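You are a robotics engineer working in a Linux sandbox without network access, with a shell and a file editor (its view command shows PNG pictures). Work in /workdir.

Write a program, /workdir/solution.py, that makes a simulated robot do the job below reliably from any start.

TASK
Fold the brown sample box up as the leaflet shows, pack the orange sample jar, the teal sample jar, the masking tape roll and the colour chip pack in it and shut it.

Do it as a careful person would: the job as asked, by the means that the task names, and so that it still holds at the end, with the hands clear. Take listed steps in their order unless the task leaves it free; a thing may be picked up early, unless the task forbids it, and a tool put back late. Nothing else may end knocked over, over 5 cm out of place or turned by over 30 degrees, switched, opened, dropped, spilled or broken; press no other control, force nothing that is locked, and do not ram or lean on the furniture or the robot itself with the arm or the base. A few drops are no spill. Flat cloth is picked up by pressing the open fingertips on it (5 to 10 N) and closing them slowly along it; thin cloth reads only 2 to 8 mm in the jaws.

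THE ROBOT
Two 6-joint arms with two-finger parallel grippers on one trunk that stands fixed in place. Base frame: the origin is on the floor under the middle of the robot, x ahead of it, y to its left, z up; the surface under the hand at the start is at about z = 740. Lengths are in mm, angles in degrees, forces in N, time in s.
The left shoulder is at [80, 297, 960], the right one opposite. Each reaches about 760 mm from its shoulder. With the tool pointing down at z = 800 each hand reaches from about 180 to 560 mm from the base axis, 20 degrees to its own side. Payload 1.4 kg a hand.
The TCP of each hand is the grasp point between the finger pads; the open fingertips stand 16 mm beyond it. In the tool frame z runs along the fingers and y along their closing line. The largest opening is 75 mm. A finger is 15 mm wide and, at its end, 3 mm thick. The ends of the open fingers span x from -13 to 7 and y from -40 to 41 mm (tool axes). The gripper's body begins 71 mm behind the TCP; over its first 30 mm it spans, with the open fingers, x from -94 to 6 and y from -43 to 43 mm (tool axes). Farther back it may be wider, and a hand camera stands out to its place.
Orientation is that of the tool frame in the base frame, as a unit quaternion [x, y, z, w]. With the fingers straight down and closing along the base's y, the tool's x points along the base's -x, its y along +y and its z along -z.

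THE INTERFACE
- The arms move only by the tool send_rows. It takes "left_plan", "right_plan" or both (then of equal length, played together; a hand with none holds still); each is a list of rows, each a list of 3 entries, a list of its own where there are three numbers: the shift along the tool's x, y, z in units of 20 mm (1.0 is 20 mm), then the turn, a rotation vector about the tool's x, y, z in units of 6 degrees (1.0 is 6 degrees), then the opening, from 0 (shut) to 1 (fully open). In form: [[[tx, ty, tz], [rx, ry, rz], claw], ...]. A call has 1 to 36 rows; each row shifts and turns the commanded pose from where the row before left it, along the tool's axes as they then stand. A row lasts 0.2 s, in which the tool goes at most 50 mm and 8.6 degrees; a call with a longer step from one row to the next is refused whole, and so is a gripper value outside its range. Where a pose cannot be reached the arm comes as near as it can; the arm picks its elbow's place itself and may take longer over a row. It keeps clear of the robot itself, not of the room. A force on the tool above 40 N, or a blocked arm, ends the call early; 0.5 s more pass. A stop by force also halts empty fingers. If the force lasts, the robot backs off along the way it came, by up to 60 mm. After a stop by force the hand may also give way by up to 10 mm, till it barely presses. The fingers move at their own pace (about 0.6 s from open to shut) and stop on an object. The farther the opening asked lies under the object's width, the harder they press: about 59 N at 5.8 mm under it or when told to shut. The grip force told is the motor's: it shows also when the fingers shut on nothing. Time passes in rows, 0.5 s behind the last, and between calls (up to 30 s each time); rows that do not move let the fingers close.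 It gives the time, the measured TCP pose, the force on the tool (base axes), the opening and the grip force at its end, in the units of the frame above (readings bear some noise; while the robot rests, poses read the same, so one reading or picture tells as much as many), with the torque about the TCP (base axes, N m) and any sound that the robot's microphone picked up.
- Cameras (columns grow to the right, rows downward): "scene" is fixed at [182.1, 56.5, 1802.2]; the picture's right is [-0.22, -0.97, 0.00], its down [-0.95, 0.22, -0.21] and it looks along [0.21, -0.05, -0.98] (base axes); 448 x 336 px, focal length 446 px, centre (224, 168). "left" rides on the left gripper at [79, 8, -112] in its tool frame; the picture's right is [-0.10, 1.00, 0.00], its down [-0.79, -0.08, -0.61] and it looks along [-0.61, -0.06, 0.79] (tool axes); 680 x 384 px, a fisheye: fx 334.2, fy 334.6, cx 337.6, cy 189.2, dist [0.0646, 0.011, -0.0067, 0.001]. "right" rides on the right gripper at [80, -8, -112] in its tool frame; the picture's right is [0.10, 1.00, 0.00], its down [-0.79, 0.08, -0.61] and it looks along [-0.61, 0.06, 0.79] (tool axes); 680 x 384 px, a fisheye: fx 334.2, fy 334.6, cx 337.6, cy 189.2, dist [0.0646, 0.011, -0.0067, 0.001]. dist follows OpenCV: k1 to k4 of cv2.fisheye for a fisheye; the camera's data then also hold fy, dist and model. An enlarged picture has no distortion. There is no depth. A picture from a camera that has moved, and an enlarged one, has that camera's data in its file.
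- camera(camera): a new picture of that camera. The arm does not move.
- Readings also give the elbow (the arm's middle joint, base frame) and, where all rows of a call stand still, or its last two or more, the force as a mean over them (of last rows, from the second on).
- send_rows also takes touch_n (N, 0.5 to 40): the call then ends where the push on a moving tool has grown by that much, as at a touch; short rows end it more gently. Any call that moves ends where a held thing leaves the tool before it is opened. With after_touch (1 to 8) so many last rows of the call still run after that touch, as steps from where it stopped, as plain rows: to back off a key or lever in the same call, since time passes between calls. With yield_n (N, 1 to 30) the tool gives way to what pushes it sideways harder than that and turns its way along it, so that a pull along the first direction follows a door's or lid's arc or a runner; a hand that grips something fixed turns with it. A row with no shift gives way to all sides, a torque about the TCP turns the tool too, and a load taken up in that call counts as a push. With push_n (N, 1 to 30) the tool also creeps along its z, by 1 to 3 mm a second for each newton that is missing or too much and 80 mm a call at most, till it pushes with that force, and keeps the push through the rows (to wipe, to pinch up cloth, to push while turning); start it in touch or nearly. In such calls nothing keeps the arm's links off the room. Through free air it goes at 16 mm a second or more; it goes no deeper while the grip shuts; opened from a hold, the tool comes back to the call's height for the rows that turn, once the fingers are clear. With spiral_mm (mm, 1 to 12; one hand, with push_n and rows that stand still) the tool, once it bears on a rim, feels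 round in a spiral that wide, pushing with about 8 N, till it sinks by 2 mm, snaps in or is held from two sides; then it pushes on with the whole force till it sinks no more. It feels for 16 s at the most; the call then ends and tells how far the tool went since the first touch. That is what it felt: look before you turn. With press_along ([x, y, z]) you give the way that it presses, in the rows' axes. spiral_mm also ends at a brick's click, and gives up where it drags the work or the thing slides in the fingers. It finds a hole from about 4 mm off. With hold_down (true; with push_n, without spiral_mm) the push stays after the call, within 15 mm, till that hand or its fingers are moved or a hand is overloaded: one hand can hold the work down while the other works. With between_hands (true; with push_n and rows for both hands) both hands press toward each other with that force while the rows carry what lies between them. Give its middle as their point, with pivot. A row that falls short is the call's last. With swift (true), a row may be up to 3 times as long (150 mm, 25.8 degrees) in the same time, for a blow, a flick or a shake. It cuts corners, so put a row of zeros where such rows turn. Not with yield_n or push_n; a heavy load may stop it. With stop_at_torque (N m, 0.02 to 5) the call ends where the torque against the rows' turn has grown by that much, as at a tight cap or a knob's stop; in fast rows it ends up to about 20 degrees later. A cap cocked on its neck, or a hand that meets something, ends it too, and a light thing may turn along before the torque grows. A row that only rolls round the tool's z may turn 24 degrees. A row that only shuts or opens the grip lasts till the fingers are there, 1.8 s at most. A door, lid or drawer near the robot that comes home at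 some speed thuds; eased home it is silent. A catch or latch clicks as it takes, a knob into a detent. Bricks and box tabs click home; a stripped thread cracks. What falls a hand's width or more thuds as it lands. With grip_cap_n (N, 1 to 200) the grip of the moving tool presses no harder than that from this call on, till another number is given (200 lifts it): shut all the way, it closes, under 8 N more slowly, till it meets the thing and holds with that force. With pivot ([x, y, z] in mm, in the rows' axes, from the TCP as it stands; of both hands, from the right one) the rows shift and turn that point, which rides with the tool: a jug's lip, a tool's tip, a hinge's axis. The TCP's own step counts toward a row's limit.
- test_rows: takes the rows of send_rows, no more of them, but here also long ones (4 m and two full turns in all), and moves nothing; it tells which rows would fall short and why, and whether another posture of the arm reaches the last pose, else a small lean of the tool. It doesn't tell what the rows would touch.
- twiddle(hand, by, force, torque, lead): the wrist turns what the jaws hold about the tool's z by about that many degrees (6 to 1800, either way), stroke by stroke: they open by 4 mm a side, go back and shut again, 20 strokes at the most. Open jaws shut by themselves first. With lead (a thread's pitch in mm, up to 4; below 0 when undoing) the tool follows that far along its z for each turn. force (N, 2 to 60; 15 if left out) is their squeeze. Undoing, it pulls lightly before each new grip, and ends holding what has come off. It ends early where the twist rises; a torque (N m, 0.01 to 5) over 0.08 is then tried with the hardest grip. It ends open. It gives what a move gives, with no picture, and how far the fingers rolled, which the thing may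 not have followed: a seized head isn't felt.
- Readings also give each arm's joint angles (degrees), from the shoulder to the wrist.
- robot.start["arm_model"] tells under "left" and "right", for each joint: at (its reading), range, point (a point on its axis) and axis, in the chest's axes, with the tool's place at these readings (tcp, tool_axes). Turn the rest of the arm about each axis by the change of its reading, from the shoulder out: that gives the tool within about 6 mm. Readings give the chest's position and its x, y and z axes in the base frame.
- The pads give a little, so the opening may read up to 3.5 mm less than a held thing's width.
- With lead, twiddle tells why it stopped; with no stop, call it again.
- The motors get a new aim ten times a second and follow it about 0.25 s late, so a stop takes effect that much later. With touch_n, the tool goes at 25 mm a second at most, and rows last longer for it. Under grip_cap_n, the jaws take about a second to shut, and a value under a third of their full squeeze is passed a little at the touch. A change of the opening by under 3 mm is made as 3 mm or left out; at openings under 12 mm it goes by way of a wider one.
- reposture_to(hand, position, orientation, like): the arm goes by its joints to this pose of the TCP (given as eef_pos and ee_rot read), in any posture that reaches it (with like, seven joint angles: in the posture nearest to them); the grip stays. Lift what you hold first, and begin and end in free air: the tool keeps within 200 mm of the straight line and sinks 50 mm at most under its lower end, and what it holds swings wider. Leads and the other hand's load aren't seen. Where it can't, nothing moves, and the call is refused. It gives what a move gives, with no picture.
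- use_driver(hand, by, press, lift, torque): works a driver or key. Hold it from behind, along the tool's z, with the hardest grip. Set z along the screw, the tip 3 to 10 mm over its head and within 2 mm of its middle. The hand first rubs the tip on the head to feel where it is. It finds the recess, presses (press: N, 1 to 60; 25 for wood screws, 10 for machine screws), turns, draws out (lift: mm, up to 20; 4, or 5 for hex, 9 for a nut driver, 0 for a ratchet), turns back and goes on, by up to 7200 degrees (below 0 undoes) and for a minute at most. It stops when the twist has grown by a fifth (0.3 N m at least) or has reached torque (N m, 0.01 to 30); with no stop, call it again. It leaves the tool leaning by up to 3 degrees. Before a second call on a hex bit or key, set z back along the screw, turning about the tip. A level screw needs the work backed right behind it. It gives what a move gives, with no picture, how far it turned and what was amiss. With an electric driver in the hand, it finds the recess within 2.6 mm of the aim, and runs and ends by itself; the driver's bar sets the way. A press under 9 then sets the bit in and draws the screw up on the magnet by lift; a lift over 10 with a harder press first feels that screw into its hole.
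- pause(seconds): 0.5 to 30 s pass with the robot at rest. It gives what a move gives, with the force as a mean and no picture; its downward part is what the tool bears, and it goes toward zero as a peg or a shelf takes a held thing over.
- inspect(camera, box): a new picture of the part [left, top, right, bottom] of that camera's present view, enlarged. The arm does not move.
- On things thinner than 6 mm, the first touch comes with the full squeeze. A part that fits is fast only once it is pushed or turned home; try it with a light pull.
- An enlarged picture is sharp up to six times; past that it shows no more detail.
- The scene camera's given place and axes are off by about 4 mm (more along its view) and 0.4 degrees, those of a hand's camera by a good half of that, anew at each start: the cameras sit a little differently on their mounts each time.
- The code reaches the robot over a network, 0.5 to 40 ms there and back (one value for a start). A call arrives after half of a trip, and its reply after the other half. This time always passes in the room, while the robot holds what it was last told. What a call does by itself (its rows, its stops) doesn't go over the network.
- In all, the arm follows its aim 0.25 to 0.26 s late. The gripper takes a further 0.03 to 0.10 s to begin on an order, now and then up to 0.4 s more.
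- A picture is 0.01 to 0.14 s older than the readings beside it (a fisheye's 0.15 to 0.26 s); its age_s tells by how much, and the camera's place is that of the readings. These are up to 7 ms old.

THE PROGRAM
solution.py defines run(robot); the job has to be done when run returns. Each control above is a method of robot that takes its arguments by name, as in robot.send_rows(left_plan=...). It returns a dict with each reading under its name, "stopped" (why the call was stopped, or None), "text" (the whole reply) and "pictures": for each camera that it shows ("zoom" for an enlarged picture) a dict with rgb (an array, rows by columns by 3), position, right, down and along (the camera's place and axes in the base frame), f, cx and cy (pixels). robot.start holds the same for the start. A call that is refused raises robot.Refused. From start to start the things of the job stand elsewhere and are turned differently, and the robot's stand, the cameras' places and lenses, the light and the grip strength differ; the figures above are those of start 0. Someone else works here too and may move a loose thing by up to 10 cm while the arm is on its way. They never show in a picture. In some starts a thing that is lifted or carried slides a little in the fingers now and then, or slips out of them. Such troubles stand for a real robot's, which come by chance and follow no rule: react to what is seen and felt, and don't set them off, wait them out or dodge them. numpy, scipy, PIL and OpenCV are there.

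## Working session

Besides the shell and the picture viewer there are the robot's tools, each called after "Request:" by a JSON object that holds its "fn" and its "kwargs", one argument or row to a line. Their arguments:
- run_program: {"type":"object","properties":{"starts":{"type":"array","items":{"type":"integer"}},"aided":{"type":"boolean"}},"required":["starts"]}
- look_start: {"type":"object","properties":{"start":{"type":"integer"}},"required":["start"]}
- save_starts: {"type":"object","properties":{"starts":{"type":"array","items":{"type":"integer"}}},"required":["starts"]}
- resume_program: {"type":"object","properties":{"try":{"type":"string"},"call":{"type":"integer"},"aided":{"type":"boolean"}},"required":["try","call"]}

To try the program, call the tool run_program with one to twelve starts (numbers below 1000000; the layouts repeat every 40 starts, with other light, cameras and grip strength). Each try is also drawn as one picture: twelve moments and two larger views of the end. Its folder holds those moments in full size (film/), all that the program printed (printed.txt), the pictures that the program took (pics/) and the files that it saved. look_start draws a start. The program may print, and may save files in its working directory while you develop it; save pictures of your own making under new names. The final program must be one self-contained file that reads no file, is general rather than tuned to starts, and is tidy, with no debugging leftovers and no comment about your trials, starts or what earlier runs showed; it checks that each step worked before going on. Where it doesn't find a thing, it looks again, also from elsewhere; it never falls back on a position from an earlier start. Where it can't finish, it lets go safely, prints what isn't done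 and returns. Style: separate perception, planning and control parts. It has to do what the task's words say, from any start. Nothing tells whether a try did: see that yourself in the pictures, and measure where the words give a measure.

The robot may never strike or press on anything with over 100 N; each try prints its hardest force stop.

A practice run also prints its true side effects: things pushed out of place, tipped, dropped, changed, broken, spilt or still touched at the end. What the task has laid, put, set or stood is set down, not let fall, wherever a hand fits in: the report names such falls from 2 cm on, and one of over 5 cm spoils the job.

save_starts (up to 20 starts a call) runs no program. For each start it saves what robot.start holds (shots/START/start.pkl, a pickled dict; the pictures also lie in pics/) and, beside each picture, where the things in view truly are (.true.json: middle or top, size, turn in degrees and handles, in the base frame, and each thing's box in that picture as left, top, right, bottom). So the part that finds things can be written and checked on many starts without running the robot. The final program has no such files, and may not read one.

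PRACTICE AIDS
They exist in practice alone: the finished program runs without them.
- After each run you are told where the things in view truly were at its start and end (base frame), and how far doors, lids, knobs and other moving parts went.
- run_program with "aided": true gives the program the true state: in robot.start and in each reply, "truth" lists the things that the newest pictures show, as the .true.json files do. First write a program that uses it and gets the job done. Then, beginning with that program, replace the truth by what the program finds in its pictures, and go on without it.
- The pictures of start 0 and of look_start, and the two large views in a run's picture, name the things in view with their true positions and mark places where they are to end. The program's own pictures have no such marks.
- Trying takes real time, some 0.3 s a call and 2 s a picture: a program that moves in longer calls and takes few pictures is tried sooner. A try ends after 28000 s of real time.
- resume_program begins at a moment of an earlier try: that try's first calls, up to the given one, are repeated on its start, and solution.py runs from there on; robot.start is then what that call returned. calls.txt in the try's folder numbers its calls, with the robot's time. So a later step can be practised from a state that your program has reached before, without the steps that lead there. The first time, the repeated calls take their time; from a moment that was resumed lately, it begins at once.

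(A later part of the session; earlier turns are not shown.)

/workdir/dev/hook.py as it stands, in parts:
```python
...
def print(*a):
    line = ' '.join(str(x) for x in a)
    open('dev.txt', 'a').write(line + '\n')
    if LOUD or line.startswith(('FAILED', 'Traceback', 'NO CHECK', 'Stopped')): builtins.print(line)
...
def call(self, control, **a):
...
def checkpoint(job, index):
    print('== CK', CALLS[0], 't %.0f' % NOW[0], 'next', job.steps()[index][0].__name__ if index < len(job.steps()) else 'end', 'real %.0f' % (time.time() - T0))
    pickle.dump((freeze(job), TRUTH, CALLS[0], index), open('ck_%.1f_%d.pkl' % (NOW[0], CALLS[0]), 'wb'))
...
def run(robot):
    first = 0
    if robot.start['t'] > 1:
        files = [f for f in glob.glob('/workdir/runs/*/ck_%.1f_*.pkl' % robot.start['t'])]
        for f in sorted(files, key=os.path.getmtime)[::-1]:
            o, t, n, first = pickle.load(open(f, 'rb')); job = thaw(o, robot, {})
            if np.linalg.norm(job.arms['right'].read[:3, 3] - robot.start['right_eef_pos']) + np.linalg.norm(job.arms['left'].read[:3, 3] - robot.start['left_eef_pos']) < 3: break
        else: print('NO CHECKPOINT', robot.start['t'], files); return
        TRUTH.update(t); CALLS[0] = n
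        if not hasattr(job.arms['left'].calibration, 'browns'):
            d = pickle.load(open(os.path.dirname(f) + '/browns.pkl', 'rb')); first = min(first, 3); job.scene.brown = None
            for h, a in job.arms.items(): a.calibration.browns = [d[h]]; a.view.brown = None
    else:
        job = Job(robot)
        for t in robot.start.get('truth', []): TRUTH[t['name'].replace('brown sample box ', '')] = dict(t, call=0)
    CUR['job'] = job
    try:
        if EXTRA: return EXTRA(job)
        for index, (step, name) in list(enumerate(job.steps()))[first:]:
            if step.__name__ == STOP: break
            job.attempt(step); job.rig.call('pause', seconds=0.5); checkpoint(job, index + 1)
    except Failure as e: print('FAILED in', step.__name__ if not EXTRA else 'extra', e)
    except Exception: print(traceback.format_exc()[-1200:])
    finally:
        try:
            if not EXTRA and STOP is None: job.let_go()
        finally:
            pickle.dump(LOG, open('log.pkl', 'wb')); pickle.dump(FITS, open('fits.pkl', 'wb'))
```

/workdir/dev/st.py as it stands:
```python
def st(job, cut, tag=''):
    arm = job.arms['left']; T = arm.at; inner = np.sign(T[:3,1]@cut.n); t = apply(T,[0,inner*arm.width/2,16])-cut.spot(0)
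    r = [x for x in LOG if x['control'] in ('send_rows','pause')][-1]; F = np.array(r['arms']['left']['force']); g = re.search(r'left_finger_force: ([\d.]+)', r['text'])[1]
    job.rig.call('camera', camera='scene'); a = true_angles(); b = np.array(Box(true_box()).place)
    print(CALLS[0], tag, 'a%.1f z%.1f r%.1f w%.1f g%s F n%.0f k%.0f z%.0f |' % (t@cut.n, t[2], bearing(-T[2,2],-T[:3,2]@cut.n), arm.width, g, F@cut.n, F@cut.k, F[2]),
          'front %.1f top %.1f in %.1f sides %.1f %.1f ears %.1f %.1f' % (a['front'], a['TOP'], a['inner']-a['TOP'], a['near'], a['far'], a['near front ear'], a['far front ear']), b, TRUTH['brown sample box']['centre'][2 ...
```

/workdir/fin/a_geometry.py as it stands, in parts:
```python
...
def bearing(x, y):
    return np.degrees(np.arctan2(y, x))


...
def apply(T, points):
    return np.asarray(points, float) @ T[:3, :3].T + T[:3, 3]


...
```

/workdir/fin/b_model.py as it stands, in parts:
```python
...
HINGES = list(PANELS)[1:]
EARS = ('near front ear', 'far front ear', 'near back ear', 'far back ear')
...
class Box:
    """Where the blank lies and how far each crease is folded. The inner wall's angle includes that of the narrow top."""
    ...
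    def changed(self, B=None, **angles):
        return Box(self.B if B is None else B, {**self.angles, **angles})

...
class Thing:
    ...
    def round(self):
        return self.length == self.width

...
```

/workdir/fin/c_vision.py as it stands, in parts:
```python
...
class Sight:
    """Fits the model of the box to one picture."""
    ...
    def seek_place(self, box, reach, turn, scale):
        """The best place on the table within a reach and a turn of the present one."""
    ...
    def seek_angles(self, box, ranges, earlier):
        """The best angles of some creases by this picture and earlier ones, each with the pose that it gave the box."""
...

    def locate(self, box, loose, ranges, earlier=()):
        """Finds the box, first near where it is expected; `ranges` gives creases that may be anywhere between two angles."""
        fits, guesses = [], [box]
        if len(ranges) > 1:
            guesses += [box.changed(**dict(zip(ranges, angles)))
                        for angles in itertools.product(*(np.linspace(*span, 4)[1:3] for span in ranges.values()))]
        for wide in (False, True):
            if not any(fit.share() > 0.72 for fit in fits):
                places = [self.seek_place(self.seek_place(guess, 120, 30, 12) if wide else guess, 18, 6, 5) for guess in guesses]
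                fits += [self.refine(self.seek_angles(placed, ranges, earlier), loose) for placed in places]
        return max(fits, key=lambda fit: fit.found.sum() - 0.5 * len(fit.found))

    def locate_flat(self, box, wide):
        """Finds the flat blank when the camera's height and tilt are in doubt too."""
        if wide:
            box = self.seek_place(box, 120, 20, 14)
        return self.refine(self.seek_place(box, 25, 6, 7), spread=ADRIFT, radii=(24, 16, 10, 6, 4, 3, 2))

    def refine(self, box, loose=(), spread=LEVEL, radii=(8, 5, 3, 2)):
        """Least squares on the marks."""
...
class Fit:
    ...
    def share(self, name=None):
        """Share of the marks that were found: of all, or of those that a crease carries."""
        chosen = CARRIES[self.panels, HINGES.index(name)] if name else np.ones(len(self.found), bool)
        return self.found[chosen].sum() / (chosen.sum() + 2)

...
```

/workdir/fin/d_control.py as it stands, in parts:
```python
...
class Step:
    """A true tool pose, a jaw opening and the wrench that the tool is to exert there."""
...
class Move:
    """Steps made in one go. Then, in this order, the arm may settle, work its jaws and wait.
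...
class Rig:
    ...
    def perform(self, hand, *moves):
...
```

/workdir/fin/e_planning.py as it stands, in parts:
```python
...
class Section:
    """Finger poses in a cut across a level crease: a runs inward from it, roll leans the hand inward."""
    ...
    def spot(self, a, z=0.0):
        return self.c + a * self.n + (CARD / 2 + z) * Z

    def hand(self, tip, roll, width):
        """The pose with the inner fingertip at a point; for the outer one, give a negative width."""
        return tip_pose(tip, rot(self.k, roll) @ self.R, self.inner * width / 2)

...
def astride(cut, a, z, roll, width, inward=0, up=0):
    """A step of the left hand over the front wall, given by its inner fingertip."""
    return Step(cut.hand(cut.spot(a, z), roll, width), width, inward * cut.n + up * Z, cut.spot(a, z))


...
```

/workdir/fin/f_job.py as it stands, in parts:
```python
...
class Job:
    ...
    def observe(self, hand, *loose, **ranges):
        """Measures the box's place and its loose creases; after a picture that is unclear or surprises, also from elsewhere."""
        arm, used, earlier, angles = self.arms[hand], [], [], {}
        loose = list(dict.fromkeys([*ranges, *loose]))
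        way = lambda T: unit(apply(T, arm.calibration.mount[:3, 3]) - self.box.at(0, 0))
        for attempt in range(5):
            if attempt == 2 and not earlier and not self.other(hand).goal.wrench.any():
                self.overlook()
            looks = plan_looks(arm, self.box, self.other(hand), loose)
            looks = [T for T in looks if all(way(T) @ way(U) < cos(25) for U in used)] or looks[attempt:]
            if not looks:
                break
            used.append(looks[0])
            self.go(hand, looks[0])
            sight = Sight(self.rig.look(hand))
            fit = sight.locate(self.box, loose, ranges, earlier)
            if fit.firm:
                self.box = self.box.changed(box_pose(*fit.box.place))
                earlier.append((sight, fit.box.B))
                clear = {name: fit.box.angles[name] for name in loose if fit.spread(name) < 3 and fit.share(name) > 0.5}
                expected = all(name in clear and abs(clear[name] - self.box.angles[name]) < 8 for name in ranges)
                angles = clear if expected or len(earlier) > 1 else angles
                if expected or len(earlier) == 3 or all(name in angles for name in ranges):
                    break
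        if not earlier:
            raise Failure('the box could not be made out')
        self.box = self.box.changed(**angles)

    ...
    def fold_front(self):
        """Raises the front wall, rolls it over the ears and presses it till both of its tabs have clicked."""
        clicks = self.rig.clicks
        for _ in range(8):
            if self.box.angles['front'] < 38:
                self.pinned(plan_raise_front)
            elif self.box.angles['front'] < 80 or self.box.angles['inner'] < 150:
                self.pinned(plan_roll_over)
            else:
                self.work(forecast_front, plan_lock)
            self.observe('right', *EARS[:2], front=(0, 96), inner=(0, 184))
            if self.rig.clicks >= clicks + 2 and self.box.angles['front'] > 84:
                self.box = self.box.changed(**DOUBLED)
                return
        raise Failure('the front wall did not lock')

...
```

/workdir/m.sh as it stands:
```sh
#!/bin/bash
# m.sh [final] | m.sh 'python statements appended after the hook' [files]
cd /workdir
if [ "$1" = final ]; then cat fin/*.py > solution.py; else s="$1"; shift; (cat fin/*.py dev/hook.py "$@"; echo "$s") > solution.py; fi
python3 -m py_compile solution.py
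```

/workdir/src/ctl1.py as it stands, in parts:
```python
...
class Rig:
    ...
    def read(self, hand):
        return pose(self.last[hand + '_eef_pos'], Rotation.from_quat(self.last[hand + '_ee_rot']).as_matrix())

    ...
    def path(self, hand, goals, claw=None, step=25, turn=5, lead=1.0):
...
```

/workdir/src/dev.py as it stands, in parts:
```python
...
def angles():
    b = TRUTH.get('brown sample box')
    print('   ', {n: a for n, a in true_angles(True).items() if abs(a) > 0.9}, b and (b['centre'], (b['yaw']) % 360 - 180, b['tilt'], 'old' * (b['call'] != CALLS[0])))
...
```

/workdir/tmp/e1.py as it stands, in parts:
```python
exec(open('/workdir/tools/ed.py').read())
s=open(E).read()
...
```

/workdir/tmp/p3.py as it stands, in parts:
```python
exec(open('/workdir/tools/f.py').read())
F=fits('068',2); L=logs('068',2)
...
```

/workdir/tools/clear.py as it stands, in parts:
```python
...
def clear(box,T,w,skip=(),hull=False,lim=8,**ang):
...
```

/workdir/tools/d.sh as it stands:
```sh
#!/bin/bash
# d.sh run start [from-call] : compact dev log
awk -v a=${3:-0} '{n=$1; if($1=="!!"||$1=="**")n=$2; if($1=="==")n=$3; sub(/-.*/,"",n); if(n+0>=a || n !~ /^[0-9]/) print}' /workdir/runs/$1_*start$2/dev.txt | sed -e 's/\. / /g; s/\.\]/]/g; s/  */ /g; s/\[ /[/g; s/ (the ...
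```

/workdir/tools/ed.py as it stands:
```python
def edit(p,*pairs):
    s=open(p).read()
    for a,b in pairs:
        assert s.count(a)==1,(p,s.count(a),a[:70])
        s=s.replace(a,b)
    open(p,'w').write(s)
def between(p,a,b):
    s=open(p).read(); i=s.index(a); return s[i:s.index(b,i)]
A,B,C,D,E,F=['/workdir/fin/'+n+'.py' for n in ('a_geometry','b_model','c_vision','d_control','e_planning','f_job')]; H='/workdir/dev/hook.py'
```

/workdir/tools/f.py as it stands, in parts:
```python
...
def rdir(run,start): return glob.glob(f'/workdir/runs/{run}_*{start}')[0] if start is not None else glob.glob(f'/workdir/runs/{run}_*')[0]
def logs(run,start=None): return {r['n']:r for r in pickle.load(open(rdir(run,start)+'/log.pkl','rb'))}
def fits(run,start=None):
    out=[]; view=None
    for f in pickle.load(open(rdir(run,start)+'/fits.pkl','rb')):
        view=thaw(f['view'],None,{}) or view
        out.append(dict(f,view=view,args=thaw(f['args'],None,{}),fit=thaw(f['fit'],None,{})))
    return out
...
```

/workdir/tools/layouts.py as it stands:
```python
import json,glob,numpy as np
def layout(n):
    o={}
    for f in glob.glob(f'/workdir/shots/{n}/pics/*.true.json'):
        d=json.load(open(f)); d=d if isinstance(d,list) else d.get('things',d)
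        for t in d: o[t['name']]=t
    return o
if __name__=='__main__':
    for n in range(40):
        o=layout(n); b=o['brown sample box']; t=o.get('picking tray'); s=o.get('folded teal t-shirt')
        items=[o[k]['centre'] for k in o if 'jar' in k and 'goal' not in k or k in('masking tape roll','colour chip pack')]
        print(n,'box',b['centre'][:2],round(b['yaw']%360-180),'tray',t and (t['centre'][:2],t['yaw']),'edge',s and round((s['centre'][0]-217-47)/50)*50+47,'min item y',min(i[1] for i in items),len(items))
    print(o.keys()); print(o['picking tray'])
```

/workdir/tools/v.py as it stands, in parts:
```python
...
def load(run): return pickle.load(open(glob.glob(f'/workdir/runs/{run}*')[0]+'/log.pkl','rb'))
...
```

```bash
cd /workdir; cat > tmp/v1.py <<'EOF'
exec(open('/workdir/tools/f.py').read())
for run in ('069','074'):
    k=0
    for f in fits(run,2):
        if f['kind']=='locate' and 'inner' in f['args'][2] and f['args'][0].angles['front']>80:
            k+=1
            if run=='069' and k>16: break
            box,loose,ranges=f['args']; s=Sight(f['view']); tr=f['truth'][1]; o=''
            for ang,lo in ((dict(front=90,inner=180),[]),(dict(front=50,inner=100),['front','inner'])):
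                fit=s.refine(s.seek_place(box.changed(**ang),18,6,5),lo,radii=(12,8,5,3,2))
                o+=' | %.2f %d/%d fr %.2f %s %.0f %.0f'%(fit.share(),fit.found.sum(),len(fit.found),fit.share('front'),(np.array(fit.box.place)-Box(f['truth'][0]).place).round(),fit.box.angles['front'],fit.box.angles['inner'])
            print(f['n'],'%.0f'%tr['front'],o)
EOF
python3 tmp/v1.py
```

```text
400 52  | 0.71 182/255 fr 0.36 [-6.  7.  0.] 90 180 | 0.96 198/205 fr 0.94 [-3. -0.  0.] 53 106
403 52  | 0.63 190/298 fr 0.44 [-7. 15.  0.] 90 180 | 0.93 306/327 fr 0.86 [-1. -0.  0.] 51 104
442 52  | 0.72 186/258 fr 0.37 [-6.  6.  0.] 90 180 | 0.95 204/212 fr 0.91 [-3. -1.  0.] 53 106
445 52  | 0.65 192/295 fr 0.45 [-7. 14. -0.] 90 180 | 0.94 308/325 fr 0.90 [-1. -1.  0.] 51 106
482 41  | 0.52 118/227 fr 0.34 [-10.  20.   0.] 90 180 | 0.85 192/223 fr 0.79 [-3. -2. -0.] 41 87
485 41  | 0.71 92/128 fr 0.94 [-18.  38.  -1.] 90 180 | 0.74 110/147 fr 0.90 [-10.  16.  -1.] 38 117
488 41  | 0.58 172/297 fr 0.42 [-10.  24.  -0.] 90 180 | 0.93 322/345 fr 0.87 [-2.  0. -0.] 42 87
529 41  | 0.53 121/227 fr 0.32 [-10.  19.  -0.] 90 180 | 0.86 194/224 fr 0.82 [-4. -2. -0.] 41 89
532 41  | 0.58 173/298 fr 0.40 [-11.  24.  -0.] 90 180 | 0.93 321/344 fr 0.86 [-2.  0. -0.] 42 89
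569 52  | 0.72 184/253 fr 0.37 [-6.  5. -0.] 90 180 | 0.96 200/206 fr 0.93 [-3. -1. -0.] 53 108
572 52  | 0.66 195/294 fr 0.44 [-6. 13. -0.] 90 180 | 0.94 301/319 fr 0.87 [-1. -1. -0.] 51 107
627 41  | 0.53 122/227 fr 0.36 [-11.  18.  -0.] 90 180 | 0.90 201/221 fr 0.83 [-3. -2. -0.] 42 91
630 41  | 0.60 177/292 fr 0.40 [-11.  24.  -0.] 90 180 | 0.93 317/339 fr 0.88 [-2.  1. -0.] 42 90
665 52  | 0.68 173/254 fr 0.35 [-5.  6. -0.] 90 180 | 0.96 196/202 fr 0.93 [-3. -0. -0.] 54 101
668 52  | 0.66 193/292 fr 0.44 [-6. 12. -0.] 90 180 | 0.94 302/319 fr 0.89 [-0. -1. -0.] 52 101
704 52  | 0.71 184/256 fr 0.36 [-6.  6. -0.] 90 180 | 0.96 200/206 fr 0.93 [-4. -1. -0.] 53 108
429 90  | 0.98 248/252 fr 0.95 [-3. -3.  0.] 89 180 | 0.82 153/185 fr 0.55 [-3. -4.  0.] 62 106
432 90  | 0.96 279/290 fr 0.95 [-2. -1.  0.] 90 180 | 0.85 273/318 fr 0.62 [-1. -1.  0.] 64 113
435 90  | 0.96 318/328 fr 0.98 [-2. -5. -0.] 89 180 | 0.70 280/400 fr 0.28 [-1. -5. -0.] 40 119
455 90  | 0.98 256/258 fr 0.96 [-2. -5. -0.] 88 180 | 0.77 165/211 fr 0.53 [-3. -3. -0.] 60 107
458 90  | 0.96 279/290 fr 0.93 [-1. -1.  0.] 89 180 | 0.86 274/318 fr 0.63 [-1. -1.  0.] 64 112
461 90  | 0.98 322/327 fr 0.98 [-2. -5. -0.] 89 180 | 0.71 275/384 fr 0.23 [-2. -5. -0.] 56 103
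```

```bash
cd /workdir; cat > tmp/e2.py <<'EOF'
exec(open('/workdir/tools/ed.py').read())
edit(C,('''                fits += [self.refine(self.seek_angles(placed, ranges, earlier), loose) for placed in places]
        return max(fits, key=lambda fit: fit.found.sum() - 0.5 * len(fit.found))''','''                states = places[:1] + [self.seek_angles(placed, ranges, earlier) for placed in places if ranges]
                fits += [self.refine(state, loose) for state in states]
        return max(fits, key=lambda fit: fit.found.sum() - 0.7 * len(fit.found))'''))
edit(F,("self.observe('right', *EARS[:2], front=(0, 96), inner=(0, 184))","self.observe('right', *EARS[:2], front=(0, 68), inner=(0, 136))"))
EOF
python3 tmp/e2.py; cat > tmp/v1.py <<'EOF'
exec(open('/workdir/tools/f.py').read())
import collections
src=open('/workdir/fin/c_vision.py').read()
i=src.index('    def locate(self'); j=src.index('    def locate_flat')
import textwrap
exec(textwrap.dedent(src[i:j]).replace("return max(fits, key=lambda fit: fit.found.sum() - 0.7 * len(fit.found))","return fits"))
bad=collections.Counter(); n=0
for run,st in [('069',2),('074',2)]+[('067',s) for s in (2,8,37,17,1,5)]:
    k=0
    br=None
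    if run=='067': br=pickle.load(open(rdir(run,st)+'/browns.pkl','rb')) if os.path.exists(rdir(run,st)+'/browns.pkl') else None
    for f in fits(run,st):
        if f['kind']=='locate' and len(f['args'])==3 and f['args'][2]:
            k+=1
            if run=='069' and k>16: break
            box,loose,ranges=f['args']; tr=f['truth'][1]
            if not hasattr(f['view'],'brown'): f['view'].brown=br and br['right']
            if 'front' in ranges and 'inner' in ranges: ranges=dict(front=(0,68),inner=(0,136))
            if 'top' in ranges or 'top' in loose: continue
            box=Box(box.B,{h:box.angles[h] for h in HINGES})
            fs=locate(Sight(f['view']),box,loose,ranges); n+=1; o=''; anybad=False
            for w in (0.5,0.7,0.8):
                fit=max(fs,key=lambda fit: fit.found.sum()-w*len(fit.found))
                e=max(abs(fit.box.angles[h]-tr[h]) for h in ranges if h in tr) if any(h in tr for h in ranges) else 0
                bad[w]+=e>10; anybad|=e>10
                o+=' | %.2f '%fit.share()+' '.join('%.0f'%fit.box.angles[h] for h in ranges)
            if anybad: print(run,st,f['n'],list(ranges),[round(tr.get(h,-1)) for h in ranges],'exp',[round(box.angles[h]) for h in ranges],o)
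print(n,bad)
EOF
sed -i '1a import os' tmp/v1.py; python3 tmp/v1.py
```

```text
069 2 485 ['front', 'inner'] [41, 88] exp [90, 178]  | 0.89 58 83 | 0.89 32 110 | 0.89 32 110
069 2 704 ['front', 'inner'] [52, 109] exp [90, 178]  | 0.79 52 37 | 0.88 60 106 | 0.88 60 106
22 Counter({0.5: np.int64(2), 0.7: np.int64(1), 0.8: np.int64(1)})
```

```bash
cd /workdir; cat > tmp/e2.py <<'EOF'
exec(open('/workdir/tools/ed.py').read())
edit(F,("expected = all(name in clear and abs(clear[name] - self.box.angles[name]) < 8 for name in ranges)",
"expected = (all(abs(fit.box.angles[name] - self.box.angles[name]) < 10 for name in ranges)\n                            and all(name in clear for name in list(ranges)[:1]))"))
EOF
python3 tmp/e2.py; ./m.sh "STOP=None"
```

```text
(no output)
```

Request:
{"fn": "resume_program", "kwargs": {
  "try": "067_start2",
  "call": 356,
  "aided": true
}}

```text
start 2: the program ran to its end; ended at 2285 s after 778 calls; force stops 9, the hardest at 53 N; side effects: none; picture: runs/075_start2/film.png
truly, at the start (base frame, mm): brown sample box middle [454.0, -108.0, 741.0], turned 174.0 degrees; orange sample jar middle [427.0, 251.0, 759.0], turned -94.0 degrees; brown sample box inside top [453.0, -110.0, 743.0], turned 174.0 degrees; teal sample jar middle [422.0, 175.0, 759.0], turned -94.0 degrees; masking tape roll middle [517.0, 242.0, 753.0], turned 176.0 degrees; colour chip pack middle [512.0, 167.0, 753.0], turned -94.0 degrees; brown sample box right side middle [336.0, -95.0, 741.0], turned to 0.0 degrees (shut 90.0, open 0.0); brown sample box right front ear middle [348.0, 16.0, 741.0], turned to -0.0 degrees (shut 90.0, open 0.0); brown sample box right back ear middle [324.0, -207.0, 741.0], turned to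 0.0 degrees (shut 90.0, open 0.0); picking tray middle [473.0, 209.0, 747.0], turned -94.0 degrees; brown sample box front wall middle [466.0, 5.0, 741.0], turned to -0.0 degrees (shut 90.0, open 0.0); brown sample box wall top middle [469.0, 34.0, 741.0], turned to -0.0 degrees (shut 90.0, open 0.0); brown sample box inner wall middle [472.0, 64.0, 741.0], turned to -0.0 degrees (shut 90.0, open 0.0); brown sample box back wall middle [442.0, -221.0, 741.0], turned to -0.0 degrees (shut 90.0, open 0.0); brown sample box right lid wing middle [323.0, -320.0, 741.0], turned to 0.0 degrees (shut 90.0, open 0.0); folded teal t-shirt middle [514.0, 478.0, 792.0], turned -90.0 degrees
truly, at the end (base frame, mm): brown sample box middle [421.0, -175.0, 742.0], turned -160.0 degrees; orange sample jar middle [427.0, 251.0, 759.0], turned -94.0 degrees; brown sample box inside top [422.0, -176.0, 743.0], turned -160.0 degrees; teal sample jar middle [422.0, 175.0, 759.0], turned -94.0 degrees; masking tape roll middle [517.0, 242.0, 753.0], turned 176.0 degrees; colour chip pack middle [512.0, 167.0, 753.0], turned -94.0 degrees; mini roller sleeve middle [367.0, -621.0, 770.0], turned 180.0 degrees; stencil brush middle [367.0, -679.0, 781.0], turned 180.0 degrees; folded teal t-shirt middle [514.0, 478.0, 792.0], turned -90.0 degrees; brown sample box right lid wing middle [399.0, -423.0, 742.0], turned to 0.3 degrees (shut 90.0, open 0.0); sanding block middle [457.0, -575.0, 758.0], turned -90.0 degrees; folded teal t-shirt middle [527.0, 477.0, 771.0], turned -89.0 degrees; folded teal t-shirt middle [518.0, 480.0, 750.0], turned -91.0 degrees; brown sample box right back ear middle [390.0, -277.0, 770.0], turned to 86.5 degrees (shut 90.0, open 0.0); pink tape roll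 middle [367.0, -746.0, 749.0], turned 180.0 degrees; brown sample box lid middle [498.0, -382.0, 742.0], turned to -0.0 degrees (shut 90.0, open 0.0)
truly, parts that move: brown sample box right side turns from 90 (shut) to 0 (open) degrees: 0 at the start, 0 to 90.2 on the way, 84.9 at the end; brown sample box right front ear turns from 90 (shut) to 0 (open) degrees: -0 at the start, -0 to 102.6 on the way, 85.8 at the end; brown sample box right back ear turns from 90 (shut) to 0 (open) degrees: 0 at the start, 0 to 87 on the way, 86.5 at the end; brown sample box front wall turns from 90 (shut) to 0 (open) degrees: -0 at the start, -0 to 91.3 on the way, 52.4 at the end; brown sample box wall top turns from 90 (shut) to 0 (open) degrees: -0 at the start, -0 to 68.8 on the way, 38.3 at the end; brown sample box inner wall turns from 90 (shut) to 0 (open) degrees: -0 at the start, -0 to 117.5 on the way, 68.3 at the end; brown sample box back wall turns from 90 (shut) to 0 (open) degrees: -0 at the start, -0.1 to 1 on the way, 0 at the end; brown sample box right lid wing turns from 90 (shut) to 0 (open) degrees: 0 at the start, 0 to 0.4 on the way, 0.3 at the end
FAILED in fold_front the front wall did not lock
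```

```bash
cd /workdir; W=170 tools/d.sh 075 2 356 | head -150
```

```text
360 see 0.93 [410 -170 19] err [-6 -3 1] 
362-370 pin room 35 cost 0 al 0.85/184 [2.3 -1.4 -0.5 -0.3] 
 !! 386 row 6 (left): heldleft
 !! 393 row 2 (left): heldleft
370-399 roll_over room 12 cost 2 al 0.91/114 [-0.3 1.7 -1 -0.3] 
408 see 0.95 [412 -171 18] err [-4 -0 0] front 53/52 inner 105/105 nfe 90/86? ffe 90/86?
411 see+ 0.95 [415 -171 18] err [-1 0 0] front 52/52 inner 104/105 nfe 89/86? ffe 90/86?
415 see 0.94 [411 -174 19] err [-5 -3 1] 
416-422 pin room 35 cost 0 al 0.92/245 [-0 -1.6 0.1 -0.7] 
 !! 439 row 6 (left): heldleft
 !! 447 row 2 (left): heldleft
422-452 roll_over room 12 cost 2 al 0.87/101 [1.4 0.4 -1 -0.4] 
461 see 0.96 [412 -175 18] err [-4 0 -0] front 54/52 inner 107/108 nfe 90/86? ffe 90/86?
464 see+ 0.95 [415 -176 18] err [-1 -1 -0] front 51/52 inner 107/108 nfe 90/86? ffe 90/86?
468 see 0.95 [411 -179 19] err [-5 -4 1] 
469-475 pin room 35 cost 0 al 0.93/211 [0.7 -1.1 -0.2 -0.9] 
 !! 488 row 1 (left): force at 41 N
475-492 roll_over room 13 cost 2 al 0.88/100 [1.2 1 -1.1 -0.5] STOPPED
501 see 0.96 [415 -185 18] err [-1 -6 -0] front 52/52 inner 106/106 nfe 85/86 ffe 89/86
501-510 carry [420 -170 20] room 35 cost 0 al 0.82/137 [-2.2 4.8 0.3 0.5] 
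513 see 0.97 [419 -170 20] err [-1 -6 -0] near 84/86 far 91/87
517 see 0.95 [416 -167 21] err [-4 -3 1] 
518-525 pin room 33 cost 0 al 0.94/241 [0.8 -1.4 -0.2 -0.8] 
 !! 540 row 1 (left): force at 42 N
525-544 roll_over room 12 cost 2 al 0.87/99 [0.6 1.4 -0.7 -0.3] STOPPED
553 see 0.97 [419 -174 19] err [-2 -6 -1] front 52/52 inner 104/104 nfe 86/86 ffe 89/86
557 see 0.97 [417 -171 21] err [-4 -3 1] 
558-567 pin room 33 cost 0 al 0.95/216 [0.5 -1.4 -0.3 -0.9] 
 !! 576 row 2 (left): heldleft
567-593 roll_over room 12 cost 2 al 0.88/97 [-0.5 1.7 -0.7 -0.6] 
602 see 0.94 [418 -172 20] err [-3 -1 -0] front 53/52 inner 108/108 nfe 90/86? ffe 90/86?
605 see+ 0.92 [419 -172 20] err [-2 -1 -0] front 52/52 inner 107/108 nfe 90/86? ffe 90/86?
609 see 0.95 [416 -174 20] err [-5 -3 0] 
610-616 pin room 33 cost 0 al 0.94/246 [-0 -1.2 0.1 -0.9] 
 !! 627 row 2 (left): heldleft
 !! 635 row 6 (left): heldleft
 !! 643 row 2 (left): heldleft
616-648 roll_over room 12 cost 2 al 0.91/98 [0.3 0.9 -1 -0.7] 
657 see 0.89 [416 -171 19] err [-5 4 -1] front 60/52 inner 107/109 nfe 90/86? ffe 90/86?
660 see+ 0.92 [420 -176 19] err [-1 -1 -1] front 52/52 inner 108/109 nfe 90/86? ffe 90/86?
664 see 0.95 [416 -178 20] err [-5 -3 0] 
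665-671 pin room 33 cost 0 al 0.93/244 [0.3 -0.5 0.2 -0.7] 
 !! 686 row 1 (left): force at 43 N
671-690 roll_over room 13 cost 2 al 0.90/99 [0.2 1.1 -1.1 -0.7] STOPPED
699 see 0.95 [420 -185 19] err [-1 -6 -0] front 52/52 inner 107/106 nfe 85/86? ffe 89/86
699-710 carry [420 -170 20] room 35 cost 0 al 0.81/135 [-2.1 4.6 0.3 0.6] 
713 see 0.86 [418 -165 21] err [-2 -3 -0] near 87/86 far 89/87
717 see 0.95 [415 -165 21] err [-5 -3 0] 
718-727 pin room 33 cost 0 al 0.94/242 [1.3 -1.4 0.3 -0.8] 
 !! 742 row 1 (left): force at 43 N
727-746 roll_over room 11 cost 2 al 0.90/99 [0.1 1.9 -0.7 -0.6] STOPPED
755 see 0.98 [419 -171 20] err [-1 -6 0] front 52/52 inner 105/105 nfe 86/86 ffe 89/86
755 RAISED the front wall did not lock
759 see 0.93 [418 -169 20] err [-2 -4 0] front 55/52 top -4/nan? inner 102/105? back 0/0 lid -1/-0 flap 1/0 far 92/86 fw -1/0 ffe 89/86? fbe 86/86 near 83/85 nw 0/0 nfe 8
763 see 0.96 [415 -168 21] err [-5 -3 1] 
764-772 pin room 33 cost 0 al 0.97/223 [1.2 -1.9 0 -0.9] 
 !! 789 row 2 (left): force at 53 N
772-793 roll_over room 11 cost 2 al 0.88/99 [1.3 0.6 -0.4 -0.2] STOPPED
802 see 0.94 [418 -169 21] err [-2 -0 -0] front 59/52 inner 99/109? nfe 90/86? ffe 87/86
806 see 0.94 [414 -170 21] err [-6 -1 0] 
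807-815 pin room 33 cost 0 al 0.94/226 [1.2 -3.9 0 -1 ] 
 !! 828 row 2 (left): the arm was blocked (hand on something outside)
 !! 829 row 2 (left): heldleft
815-833 roll_over room 10 cost 2 al 0.78/100 [2.7 -2 -1.1 0.1] STOPPED
842 see 0.94 [414 -169 22] err [-3 -0 0] front 54/52? inner 104/109? nfe 85/86? ffe 86/86
845 see+ 0.94 [415 -173 21] err [-2 -4 -1] front 52/52 inner 109/109 nfe 86/86 ffe 89/86?
845-857 carry [420 -170 20] room 36 cost 0 al 0.91/161 [-0.6 0.2 -0.6 0.3] 
860 see 0.95 [422 -173 20] err [-1 -6 -0] near 82/84 far 92/88
864 see 0.95 [418 -170 21] err [-5 -3 1] 
865-873 pin room 33 cost 0 al 0.97/240 [0.8 -1.5 -0.1 -0.9] 
 !! 888 row 6 (left): heldleft
 !! 895 row 2 (left): heldleft
873-901 roll_over room 10 cost 0 al 0.92/94 [0.8 1 -0.2 -0.3] 
910 see 0.92 [419 -168 20] err [-4 4 -0] front 59/52 inner 108/109 nfe 90/86? ffe 90/86?
913 see+ 0.94 [422 -172 20] err [-1 -0 -0] front 52/52 inner 108/109 nfe 90/86? ffe 90/86?
917 see 0.95 [418 -175 21] err [-5 -3 1] 
918-924 pin room 33 cost 0 al 0.94/245 [0.6 -1.1 0.1 -0.8] 
 !! 941 row 6 (left): heldleft
 !! 949 row 2 (left): heldleft
924-954 roll_over room 11 cost 0 al 0.93/93 [1.4 0.3 -0.5 -0.3] 
963 see 0.95 [420 -177 20] err [-4 -1 -0] front 53/52 inner 109/109 nfe 90/86? ffe 90/86?
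966 see+ 0.92 [423 -177 20] err [-1 -1 -0] front 52/52 inner 108/109 nfe 90/86? ffe 90/86?
970 see 0.95 [419 -179 20] err [-5 -3 0] 
971-977 pin room 33 cost 0 al 0.93/244 [-0.3 -1.6 -0 -0.9] 
 !! 991 row 1 (left): force at 41 N
977-995 roll_over room 11 cost 0 al 0.92/95 [0.9 0.7 -0.9 -0.7] STOPPED
1004 see 0.94 [423 -186 19] err [-1 -6 -1] front 52/52 inner 107/106 nfe 85/86 ffe 89/86
1004-1016 carry [420 -170 20] room 35 cost 0 al 0.78/136 [-2.2 4.7 0.2 0.5] 
1019 see 0.96 [420 -171 20] err [-2 -6 -0] near 84/86 far 91/87
1023 see 0.97 [417 -167 21] err [-5 -2 1] 
1024-1030 pin room 33 cost 0 al 0.96/246 [0.8 -1.8 -0 -1 ] 
 !! 1045 row 1 (left): force at 45 N
1030-1049 roll_over room 12 cost 2 al 0.90/97 [-0.2 1.8 -0.5 -0.5] STOPPED
1058 see 0.97 [421 -174 20] err [-1 -6 -0] front 52/52 inner 105/105 nfe 86/86 ffe 89/86
1062 see 0.96 [417 -172 21] err [-5 -4 1] 
1063-1069 pin room 33 cost 0 al 0.96/240 [1.1 -2.6 -0.2 -1 ] 
 !! 1081 row 1 (left): force at 44 N
1069-1085 roll_over room 13 cost 2 al 0.87/98 [0.7 1.6 -0.4 -0.2] STOPPED
1094 see 0.96 [420 -177 20] err [-1 -6 -1] front 51/52 inner 110/109 nfe 85/86 ffe 89/86
1098 see 0.97 [416 -173 21] err [-5 -2 0] 
1099-1106 pin room 33 cost 0 al 0.97/237 [0.6 -1 -0.1 -0.9] 
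 !! 1120 row 1 (left): force at 42 N
1106-1124 roll_over room 11 cost 2 al 0.90/97 [-0.8 1.6 -0.2 -0.5] STOPPED
1133 see 0.95 [420 -180 20] err [-1 -5 -0] front 51/52 inner 108/107 nfe 86/86 ffe 89/86
1133 RAISED the front wall did not lock
FAILED in fold_front the front wall did not lock
```

```bash
cd /workdir; cat > tmp/p3.py <<'EOF'
exec(open('/workdir/tools/f.py').read())
def tr(run,st,a,b):
    F=fits(run,st); L=logs(run,st)
    f=[f for f in F if f['n']<=a+4 and f['kind']=='align'][-1]; box=f['fit'].box; print({k:round(v) for k,v in f['truth'][1].items() if abs(v)>3},np.array(box.place)-Box(f['truth'][0]).place, box.B[2,3])
    cut=Section(box,'front',0,1)
    for n in range(a+1,b+1):
        r=L[n]; x=r['arms']['left']; o=''
        if x['force'] is None or r['control']!='send_rows': continue
        for T in (x['at'],x['goal']):
            inner=np.sign(T[:3,1]@cut.n); t=apply(T,[0,inner*x['width']/2,16])-cut.spot(0)
            o+=' a%5.1f z%5.1f k%5.1f r%5.1f yaw%4.1f|'%(t@cut.n,t[2],t@cut.k,bearing(-T[2,2],-T[:3,2]@cut.n),np.degrees(np.arcsin(T[:3,1]@cut.k)))
        Fo=np.array(x['force']); g=re.search(r'left_finger_force: ([\d.]+)',r['text'])[1]
        print(n,o,'w%5.1f g%5s'%(x['width'],g),'F n%3.0f k%3.0f z%3.0f'%(Fo@cut.n,Fo@cut.k,Fo[2]),'STOP'*('stopped in' in r['text']))
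a=sys.argv
tr(a[1],int(a[2]),int(a[3]),int(a[4]))
EOF
python3 tmp/p3.py 075 2 373 399; python3 tmp/p3.py 075 2 478 490
```

```text
{'near': 85, 'near front ear': 86, 'near back ear': 87, 'front': 51, 'inner': 21, 'far back ear': 87, 'far': 87, 'far front ear': 86} [-6.9 -2.   0.2] 740.4557029110141
374  a-85.2 z116.2 k  0.9 r-44.2 yaw-0.5| a-85.2 z119.9 k -0.0 r-45.2 yaw-0.0| w 40.0 g  0.1 F n  0 k -2 z  2 
375  a-73.0 z 52.0 k  0.5 r-44.2 yaw-0.4| a-70.1 z 54.9 k -0.0 r-45.2 yaw-0.0| w 40.0 g  0.0 F n -4 k -1 z  2 
376  a-68.3 z 56.7 k  0.1 r-45.7 yaw 0.3| a-70.1 z 54.9 k -0.0 r-45.2 yaw-0.0| w 40.0 g  0.1 F n -2 k -0 z  2 
377  a-70.2 z 55.8 k  1.0 r-45.4 yaw-0.0| a-70.1 z 54.9 k -0.0 r-45.2 yaw-0.0| w 40.0 g  0.2 F n -1 k -1 z  1 
378  a 10.9 z 74.2 k -1.8 r-47.1 yaw 0.2| a  3.8 z 67.9 k -0.0 r-45.2 yaw-0.0| w 39.8 g  0.1 F n -8 k -1 z  5 
379  a 20.8 z 59.5 k -3.3 r-37.9 yaw 0.6| a 14.0 z 64.1 k -0.0 r-36.2 yaw-0.0| w 34.2 g  0.5 F n -7 k -0 z  7 
380  a 20.7 z 52.4 k -3.3 r-30.2 yaw 0.7| a 18.3 z 54.2 k -0.0 r-29.1 yaw-0.0| w 24.9 g  4.8 F n -9 k -1 z 12 
381  a 21.2 z 49.6 k -3.8 r-28.0 yaw 0.6| a 20.5 z 42.3 k -0.0 r-27.1 yaw-0.0| w 25.2 g  5.2 F n-14 k -3 z 20 
382  a 20.5 z 33.5 k -3.5 r-27.7 yaw 0.6| a 21.7 z 30.4 k -0.0 r-27.1 yaw-0.0| w 25.8 g  8.7 F n -4 k -0 z 18 
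383  a 18.9 z 19.4 k -4.2 r-26.9 yaw 1.2| a 21.6 z 30.4 k -0.0 r-27.1 yaw-0.0| w 25.5 g 11.6 F n -2 k -0 z 18 
384  a 18.3 z 16.2 k -5.8 r-26.8 yaw 1.4| a 21.8 z 30.5 k -0.0 r-27.1 yaw-0.0| w 26.0 g 15.6 F n -3 k -0 z 23 
386  a 23.0 z 16.4 k  0.6 r-18.6 yaw 0.7| a 22.5 z 26.0 k -0.0 r -0.1 yaw-0.0| w 26.0 g  1.6 F n -1 k -1 z  0 STOP
387  a 21.0 z 15.7 k  0.6 r-18.4 yaw 0.7| a 21.2 z 26.0 k -0.0 r -0.1 yaw-0.0| w 23.5 g  1.8 F n  0 k  1 z -0 
388  a 21.4 z 18.4 k -0.4 r -0.5 yaw-0.1| a 21.2 z 26.0 k -0.0 r -0.1 yaw-0.0| w 23.5 g  2.4 F n -8 k -1 z -1 
389  a 15.1 z 20.6 k  1.4 r -0.2 yaw-0.3| a 14.5 z 24.0 k -0.0 r -0.1 yaw-0.0| w 17.1 g  2.4 F n  3 k  0 z -1 
390  a  9.6 z 19.8 k  1.5 r -0.2 yaw-0.3| a  9.5 z 22.0 k -0.0 r -0.1 yaw-0.0| w 11.2 g  2.5 F n  5 k  2 z  2 
392  a  7.3 z 14.4 k -0.5 r -0.2 yaw 0.2| a  8.6 z 18.0 k -0.0 r -0.1 yaw-0.0| w  9.5 g  4.8 F n  2 k  0 z  7 
393  a  7.8 z  9.2 k -0.6 r -0.0 yaw 0.0| a  8.5 z 18.0 k -0.0 r -0.1 yaw-0.0| w  9.2 g  4.1 F n -0 k  0 z  1 STOP
394  a  8.1 z  9.3 k -0.5 r -0.2 yaw 0.1| a  8.5 z 18.0 k -0.0 r -0.1 yaw-0.0| w  9.2 g  4.3 F n -0 k  1 z -1 
395  a  6.4 z  0.3 k -3.9 r  0.2 yaw 0.4| a  8.5 z 18.0 k -0.0 r -0.1 yaw-0.0| w  9.2 g  4.6 F n  1 k  1 z  9 
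396  a  6.0 z -1.5 k -5.5 r  0.3 yaw 0.4| a  8.5 z 18.0 k -0.0 r -0.1 yaw-0.0| w  9.2 g  3.6 F n  2 k  1 z 16 
397  a  7.1 z  3.5 k -0.9 r -0.1 yaw 0.2| a  8.5 z 18.0 k -0.0 r -0.1 yaw-0.0| w  9.2 g  4.6 F n -2 k -0 z -2 
398  a 16.3 z  5.3 k -0.5 r -0.2 yaw 0.1| a 15.1 z 20.0 k -0.0 r -0.1 yaw-0.0| w 26.3 g  0.8 F n  7 k  2 z -2 
399  a-18.8 z 84.7 k -1.7 r -4.3 yaw 0.1| a-14.9 z 90.0 k -0.0 r -5.1 yaw-0.0| w 26.6 g  0.0 F n  4 k  1 z -1 
{'near': 86, 'near front ear': 86, 'near back ear': 87, 'front': 52, 'inner': 108, 'far back ear': 86, 'far': 88, 'far front ear': 86, 'TOP': 39} [-4.3 -2.2  0.2] 740.4488330520346
479  a-86.1 z115.9 k -2.2 r-44.2 yaw-0.4| a-84.9 z120.1 k -0.0 r-45.0 yaw 0.0| w 40.0 g  0.1 F n -2 k -1 z  1 
480  a-73.2 z 50.9 k -1.4 r-43.9 yaw-0.2| a-70.0 z 55.0 k -0.0 r-45.0 yaw 0.0| w 40.0 g  0.0 F n -3 k -0 z  3 
481  a-69.5 z 55.2 k  0.5 r-44.9 yaw-0.4| a-70.0 z 55.0 k -0.0 r-45.0 yaw 0.0| w 40.0 g  0.0 F n -1 k -1 z  1 
482  a 19.5 z 83.7 k -1.8 r-49.1 yaw 1.3| a  4.0 z 67.9 k -0.0 r-45.0 yaw 0.0| w 39.8 g  0.1 F n -6 k  0 z  4 
483  a 24.7 z 72.8 k -3.5 r-39.5 yaw 1.3| a 13.9 z 63.9 k -0.0 r-36.0 yaw 0.0| w 33.6 g  0.0 F n-10 k -1 z 14 
484  a 19.7 z 62.2 k -3.5 r-30.5 yaw 1.2| a 17.8 z 53.9 k -0.0 r-29.0 yaw 0.0| w 23.5 g  0.1 F n-12 k -2 z 19 
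485  a 20.2 z 59.4 k -4.2 r-28.1 yaw 1.3| a 19.8 z 41.9 k -0.0 r-27.0 yaw 0.0| w 23.5 g  0.1 F n-14 k -3 z 26 
486  a 18.6 z 53.1 k -5.5 r-27.3 yaw 1.1| a 20.8 z 29.9 k -0.0 r-27.0 yaw 0.0| w 23.5 g  0.1 F n-14 k -2 z 30 
487  a 17.3 z 51.0 k -6.7 r-27.0 yaw 1.2| a 20.7 z 29.8 k -0.0 r-27.0 yaw 0.0| w 23.2 g  0.1 F n-14 k -4 z 34 
488  a 20.5 z 63.7 k -1.9 r-28.3 yaw 1.1| a 20.9 z 29.9 k -0.0 r-27.0 yaw 0.0| w 23.8 g  0.1 F n -4 k -1 z  7 STOP
489  a 20.7 z 64.6 k -1.5 r-28.5 yaw 1.2| a 20.5 z 63.7 k -1.9 r-28.3 yaw 1.1| w 23.8 g  0.1 F n -5 k -1 z  5 
490  a 20.7 z 64.7 k -1.5 r-28.5 yaw 1.2| a 20.7 z 64.6 k -1.5 r-28.5 yaw 1.2| w 23.8 g  0.6 F n -5 k -0 z  6 
```

```bash
cd /workdir; cat > dev/x.py <<'EOF'
def EXTRA(job):
    job.__dict__.pop('carry_out', None)
    cut = Section(job.cutbox, 'front', 0, -1, 20); P = lambda tag, *m: (job.rig.perform('left', *m), st(job, cut, tag))
    M = lambda *a, **k: Move(astride(cut, *a), stride=8, turn=4, **k)
    def N(z, roll, w, jaws, inward, up, **k):
        return Move(Step(cut.hand(cut.spot(-1.5, z), roll, -w), jaws, inward * cut.n + up * Z, cut.spot(5, 54)), stride=8, turn=4, **k)
    P('3', M(14, 64, -42, 34, 8, -10))
    P('a', N(40, -45, 24, 24, 6, -10))
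    P('b', N(40, -45, 17, 16, 6, -12))
    P('c', N(39, -45, 15, 0, 6, -14, lead=0, wait=1))
    P('d', N(39, -45, 15, 0, 6, -20, lead=0))
    P('e', N(39, -45, 15, 0, 6, -25, lead=0, wait=3))
    P('f', N(39, -45, 15, 0, 6, -5, lead=0))
    P('g', N(36, -35, 24, 24, 6, -5))
    job.rig.call('pause', seconds=0.5); checkpoint(job, 3)
EOF
./m.sh "STOP='none'" dev/st.py dev/x.py
```

```text
(no output)
```

Request:
{"fn": "resume_program", "kwargs": {
  "try": "070_start2",
  "call": 378,
  "aided": true
}}

```text
start 2: the program ran to its end; ended at 800 s after 8 calls; force stops 1, the hardest at 40 N; side effects: sample box is still touched; sample box roll is still touched; picture: runs/076_start2/film.png
truly, at the start (base frame, mm): brown sample box middle [454.0, -108.0, 741.0], turned 174.0 degrees; orange sample jar middle [427.0, 251.0, 759.0], turned -94.0 degrees; brown sample box inside top [453.0, -110.0, 743.0], turned 174.0 degrees; teal sample jar middle [422.0, 175.0, 759.0], turned -94.0 degrees; masking tape roll middle [517.0, 242.0, 753.0], turned 176.0 degrees; colour chip pack middle [512.0, 167.0, 753.0], turned -94.0 degrees; brown sample box right side middle [336.0, -95.0, 741.0], turned to 0.0 degrees (shut 90.0, open 0.0); brown sample box right front ear middle [348.0, 16.0, 741.0], turned to -0.0 degrees (shut 90.0, open 0.0); brown sample box right back ear middle [324.0, -207.0, 741.0], turned to 0.0 degrees (shut 90.0, open 0.0); picking tray middle [473.0, 209.0, 747.0], turned -94.0 degrees; brown sample box front wall middle [466.0, 5.0, 741.0], turned to -0.0 degrees (shut 90.0, open 0.0); brown sample box wall top middle [469.0, 34.0, 741.0], turned to -0.0 degrees (shut 90.0, open 0.0); brown sample box inner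 wall middle [472.0, 64.0, 741.0], turned to -0.0 degrees (shut 90.0, open 0.0); brown sample box back wall middle [442.0, -221.0, 741.0], turned to -0.0 degrees (shut 90.0, open 0.0); brown sample box right lid wing middle [323.0, -320.0, 741.0], turned to 0.0 degrees (shut 90.0, open 0.0); folded teal t-shirt middle [514.0, 478.0, 792.0], turned -90.0 degrees
truly, at the end (base frame, mm): brown sample box middle [419.0, -174.0, 741.0], turned -163.0 degrees; orange sample jar middle [427.0, 251.0, 759.0], turned -94.0 degrees; brown sample box inside top [419.0, -176.0, 743.0], turned -163.0 degrees; teal sample jar middle [422.0, 175.0, 759.0], turned -94.0 degrees; masking tape roll middle [517.0, 242.0, 753.0], turned 176.0 degrees; colour chip pack middle [512.0, 167.0, 753.0], turned -94.0 degrees; brown sample box wall top middle [394.0, -95.0, 797.0], turned to 35.9 degrees (shut 90.0, open 0.0); brown sample box inner wall middle [401.0, -117.0, 814.0], turned to 20.1 degrees (shut 90.0, open 0.0); brown sample box front wall middle [393.0, -92.0, 768.0], turned to 91.0 degrees (shut 90.0, open 0.0); brown sample box right back ear middle [382.0, -275.0, 771.0], turned to 86.7 degrees (shut 90.0, open 0.0); brown sample box back wall middle [452.0, -282.0, 741.0], turned to 0.0 degrees (shut 90.0, open 0.0); brown sample box right front ear middle [333.0, -118.0, 771.0], turned to 98.0 degrees (shut 90.0, open 0.0); brown sample box left front ear middle [458.0, -83.0, 770.0], turned to 105.5 degrees (shut 90.0, open 0.0); brown sample box left back ear middle [505.0, -237.0, 770.0], turned to 86.3 degrees (shut 90.0, open 0.0); brown sample box right side middle [329.0, -202.0, 768.0], turned to 84.4 degrees (shut 90.0, open 0.0); brown sample box left side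 middle [508.0, -147.0, 768.0], turned to 86.4 degrees (shut 90.0, open 0.0)
truly, parts that move: brown sample box right side turns from 90 (shut) to 0 (open) degrees: 0 at the start, 0 to 143.2 on the way, 84.4 at the end; brown sample box right front ear turns from 90 (shut) to 0 (open) degrees: -0 at the start, -19.5 to 144.4 on the way, 98 at the end; brown sample box right back ear turns from 90 (shut) to 0 (open) degrees: 0 at the start, -19.5 to 146.3 on the way, 86.7 at the end; brown sample box front wall turns from 90 (shut) to 0 (open) degrees: -0 at the start, -0.2 to 91.4 on the way, 91 at the end; brown sample box wall top turns from 90 (shut) to 0 (open) degrees: -0 at the start, -0.3 to 58.3 on the way, 35.9 at the end; brown sample box inner wall turns from 90 (shut) to 0 (open) degrees: -0 at the start, -0 to 39.4 on the way, 20.1 at the end; brown sample box back wall turns from 90 (shut) to 0 (open) degrees: -0 at the start, -1.2 to 0.5 on the way, 0 at the end; brown sample box right lid wing turns from 90 (shut) to 0 (open) degrees: 0 at the start, 0 to 0.4 on the way, 0.4 at the end
FAILED in extra the left arm was stopped: stopped in row 1 (left hand): the force on the tool passed its limit at 40 N (the readings are from after the stop); the commanded pose is now the measured one
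```

```bash
cd /workdir; cat runs/076_start2/dev.txt
```

```text
380 3 a19.4 z62.8 r-43.6 w34.2 g0.6 F n-8 k-1 z8 | front 90.7 top 36.8 in 38.7 sides 84.7 86.8 ears 93.3 95.2 [ 416. -167.   18.] 741.0
382 a a17.3 z59.9 r-45.8 w25.5 g6.9 F n-7 k0 z15 | front 90.8 top 41.7 in 37.7 sides 84.7 86.7 ears 94.5 98.7 [ 416. -168.   18.] 741.0
384 b a12.7 z54.7 r-46.0 w17.9 g12.8 F n-9 k-2 z16 | front 91.0 top 58.3 in 34.8 sides 84.6 86.6 ears 98.2 105.4 [ 416. -168.   18.] 741.0
   !! 385 stopped in row 1 (left hand): the force on the tool passed its limit at 40 N (the readings are from after the stop)
FAILED in extra the left arm was stopped: stopped in row 1 (left hand): the force on the tool passed its limit at 40 N (the readings are from after the stop); the commanded pose is now the measured one
```

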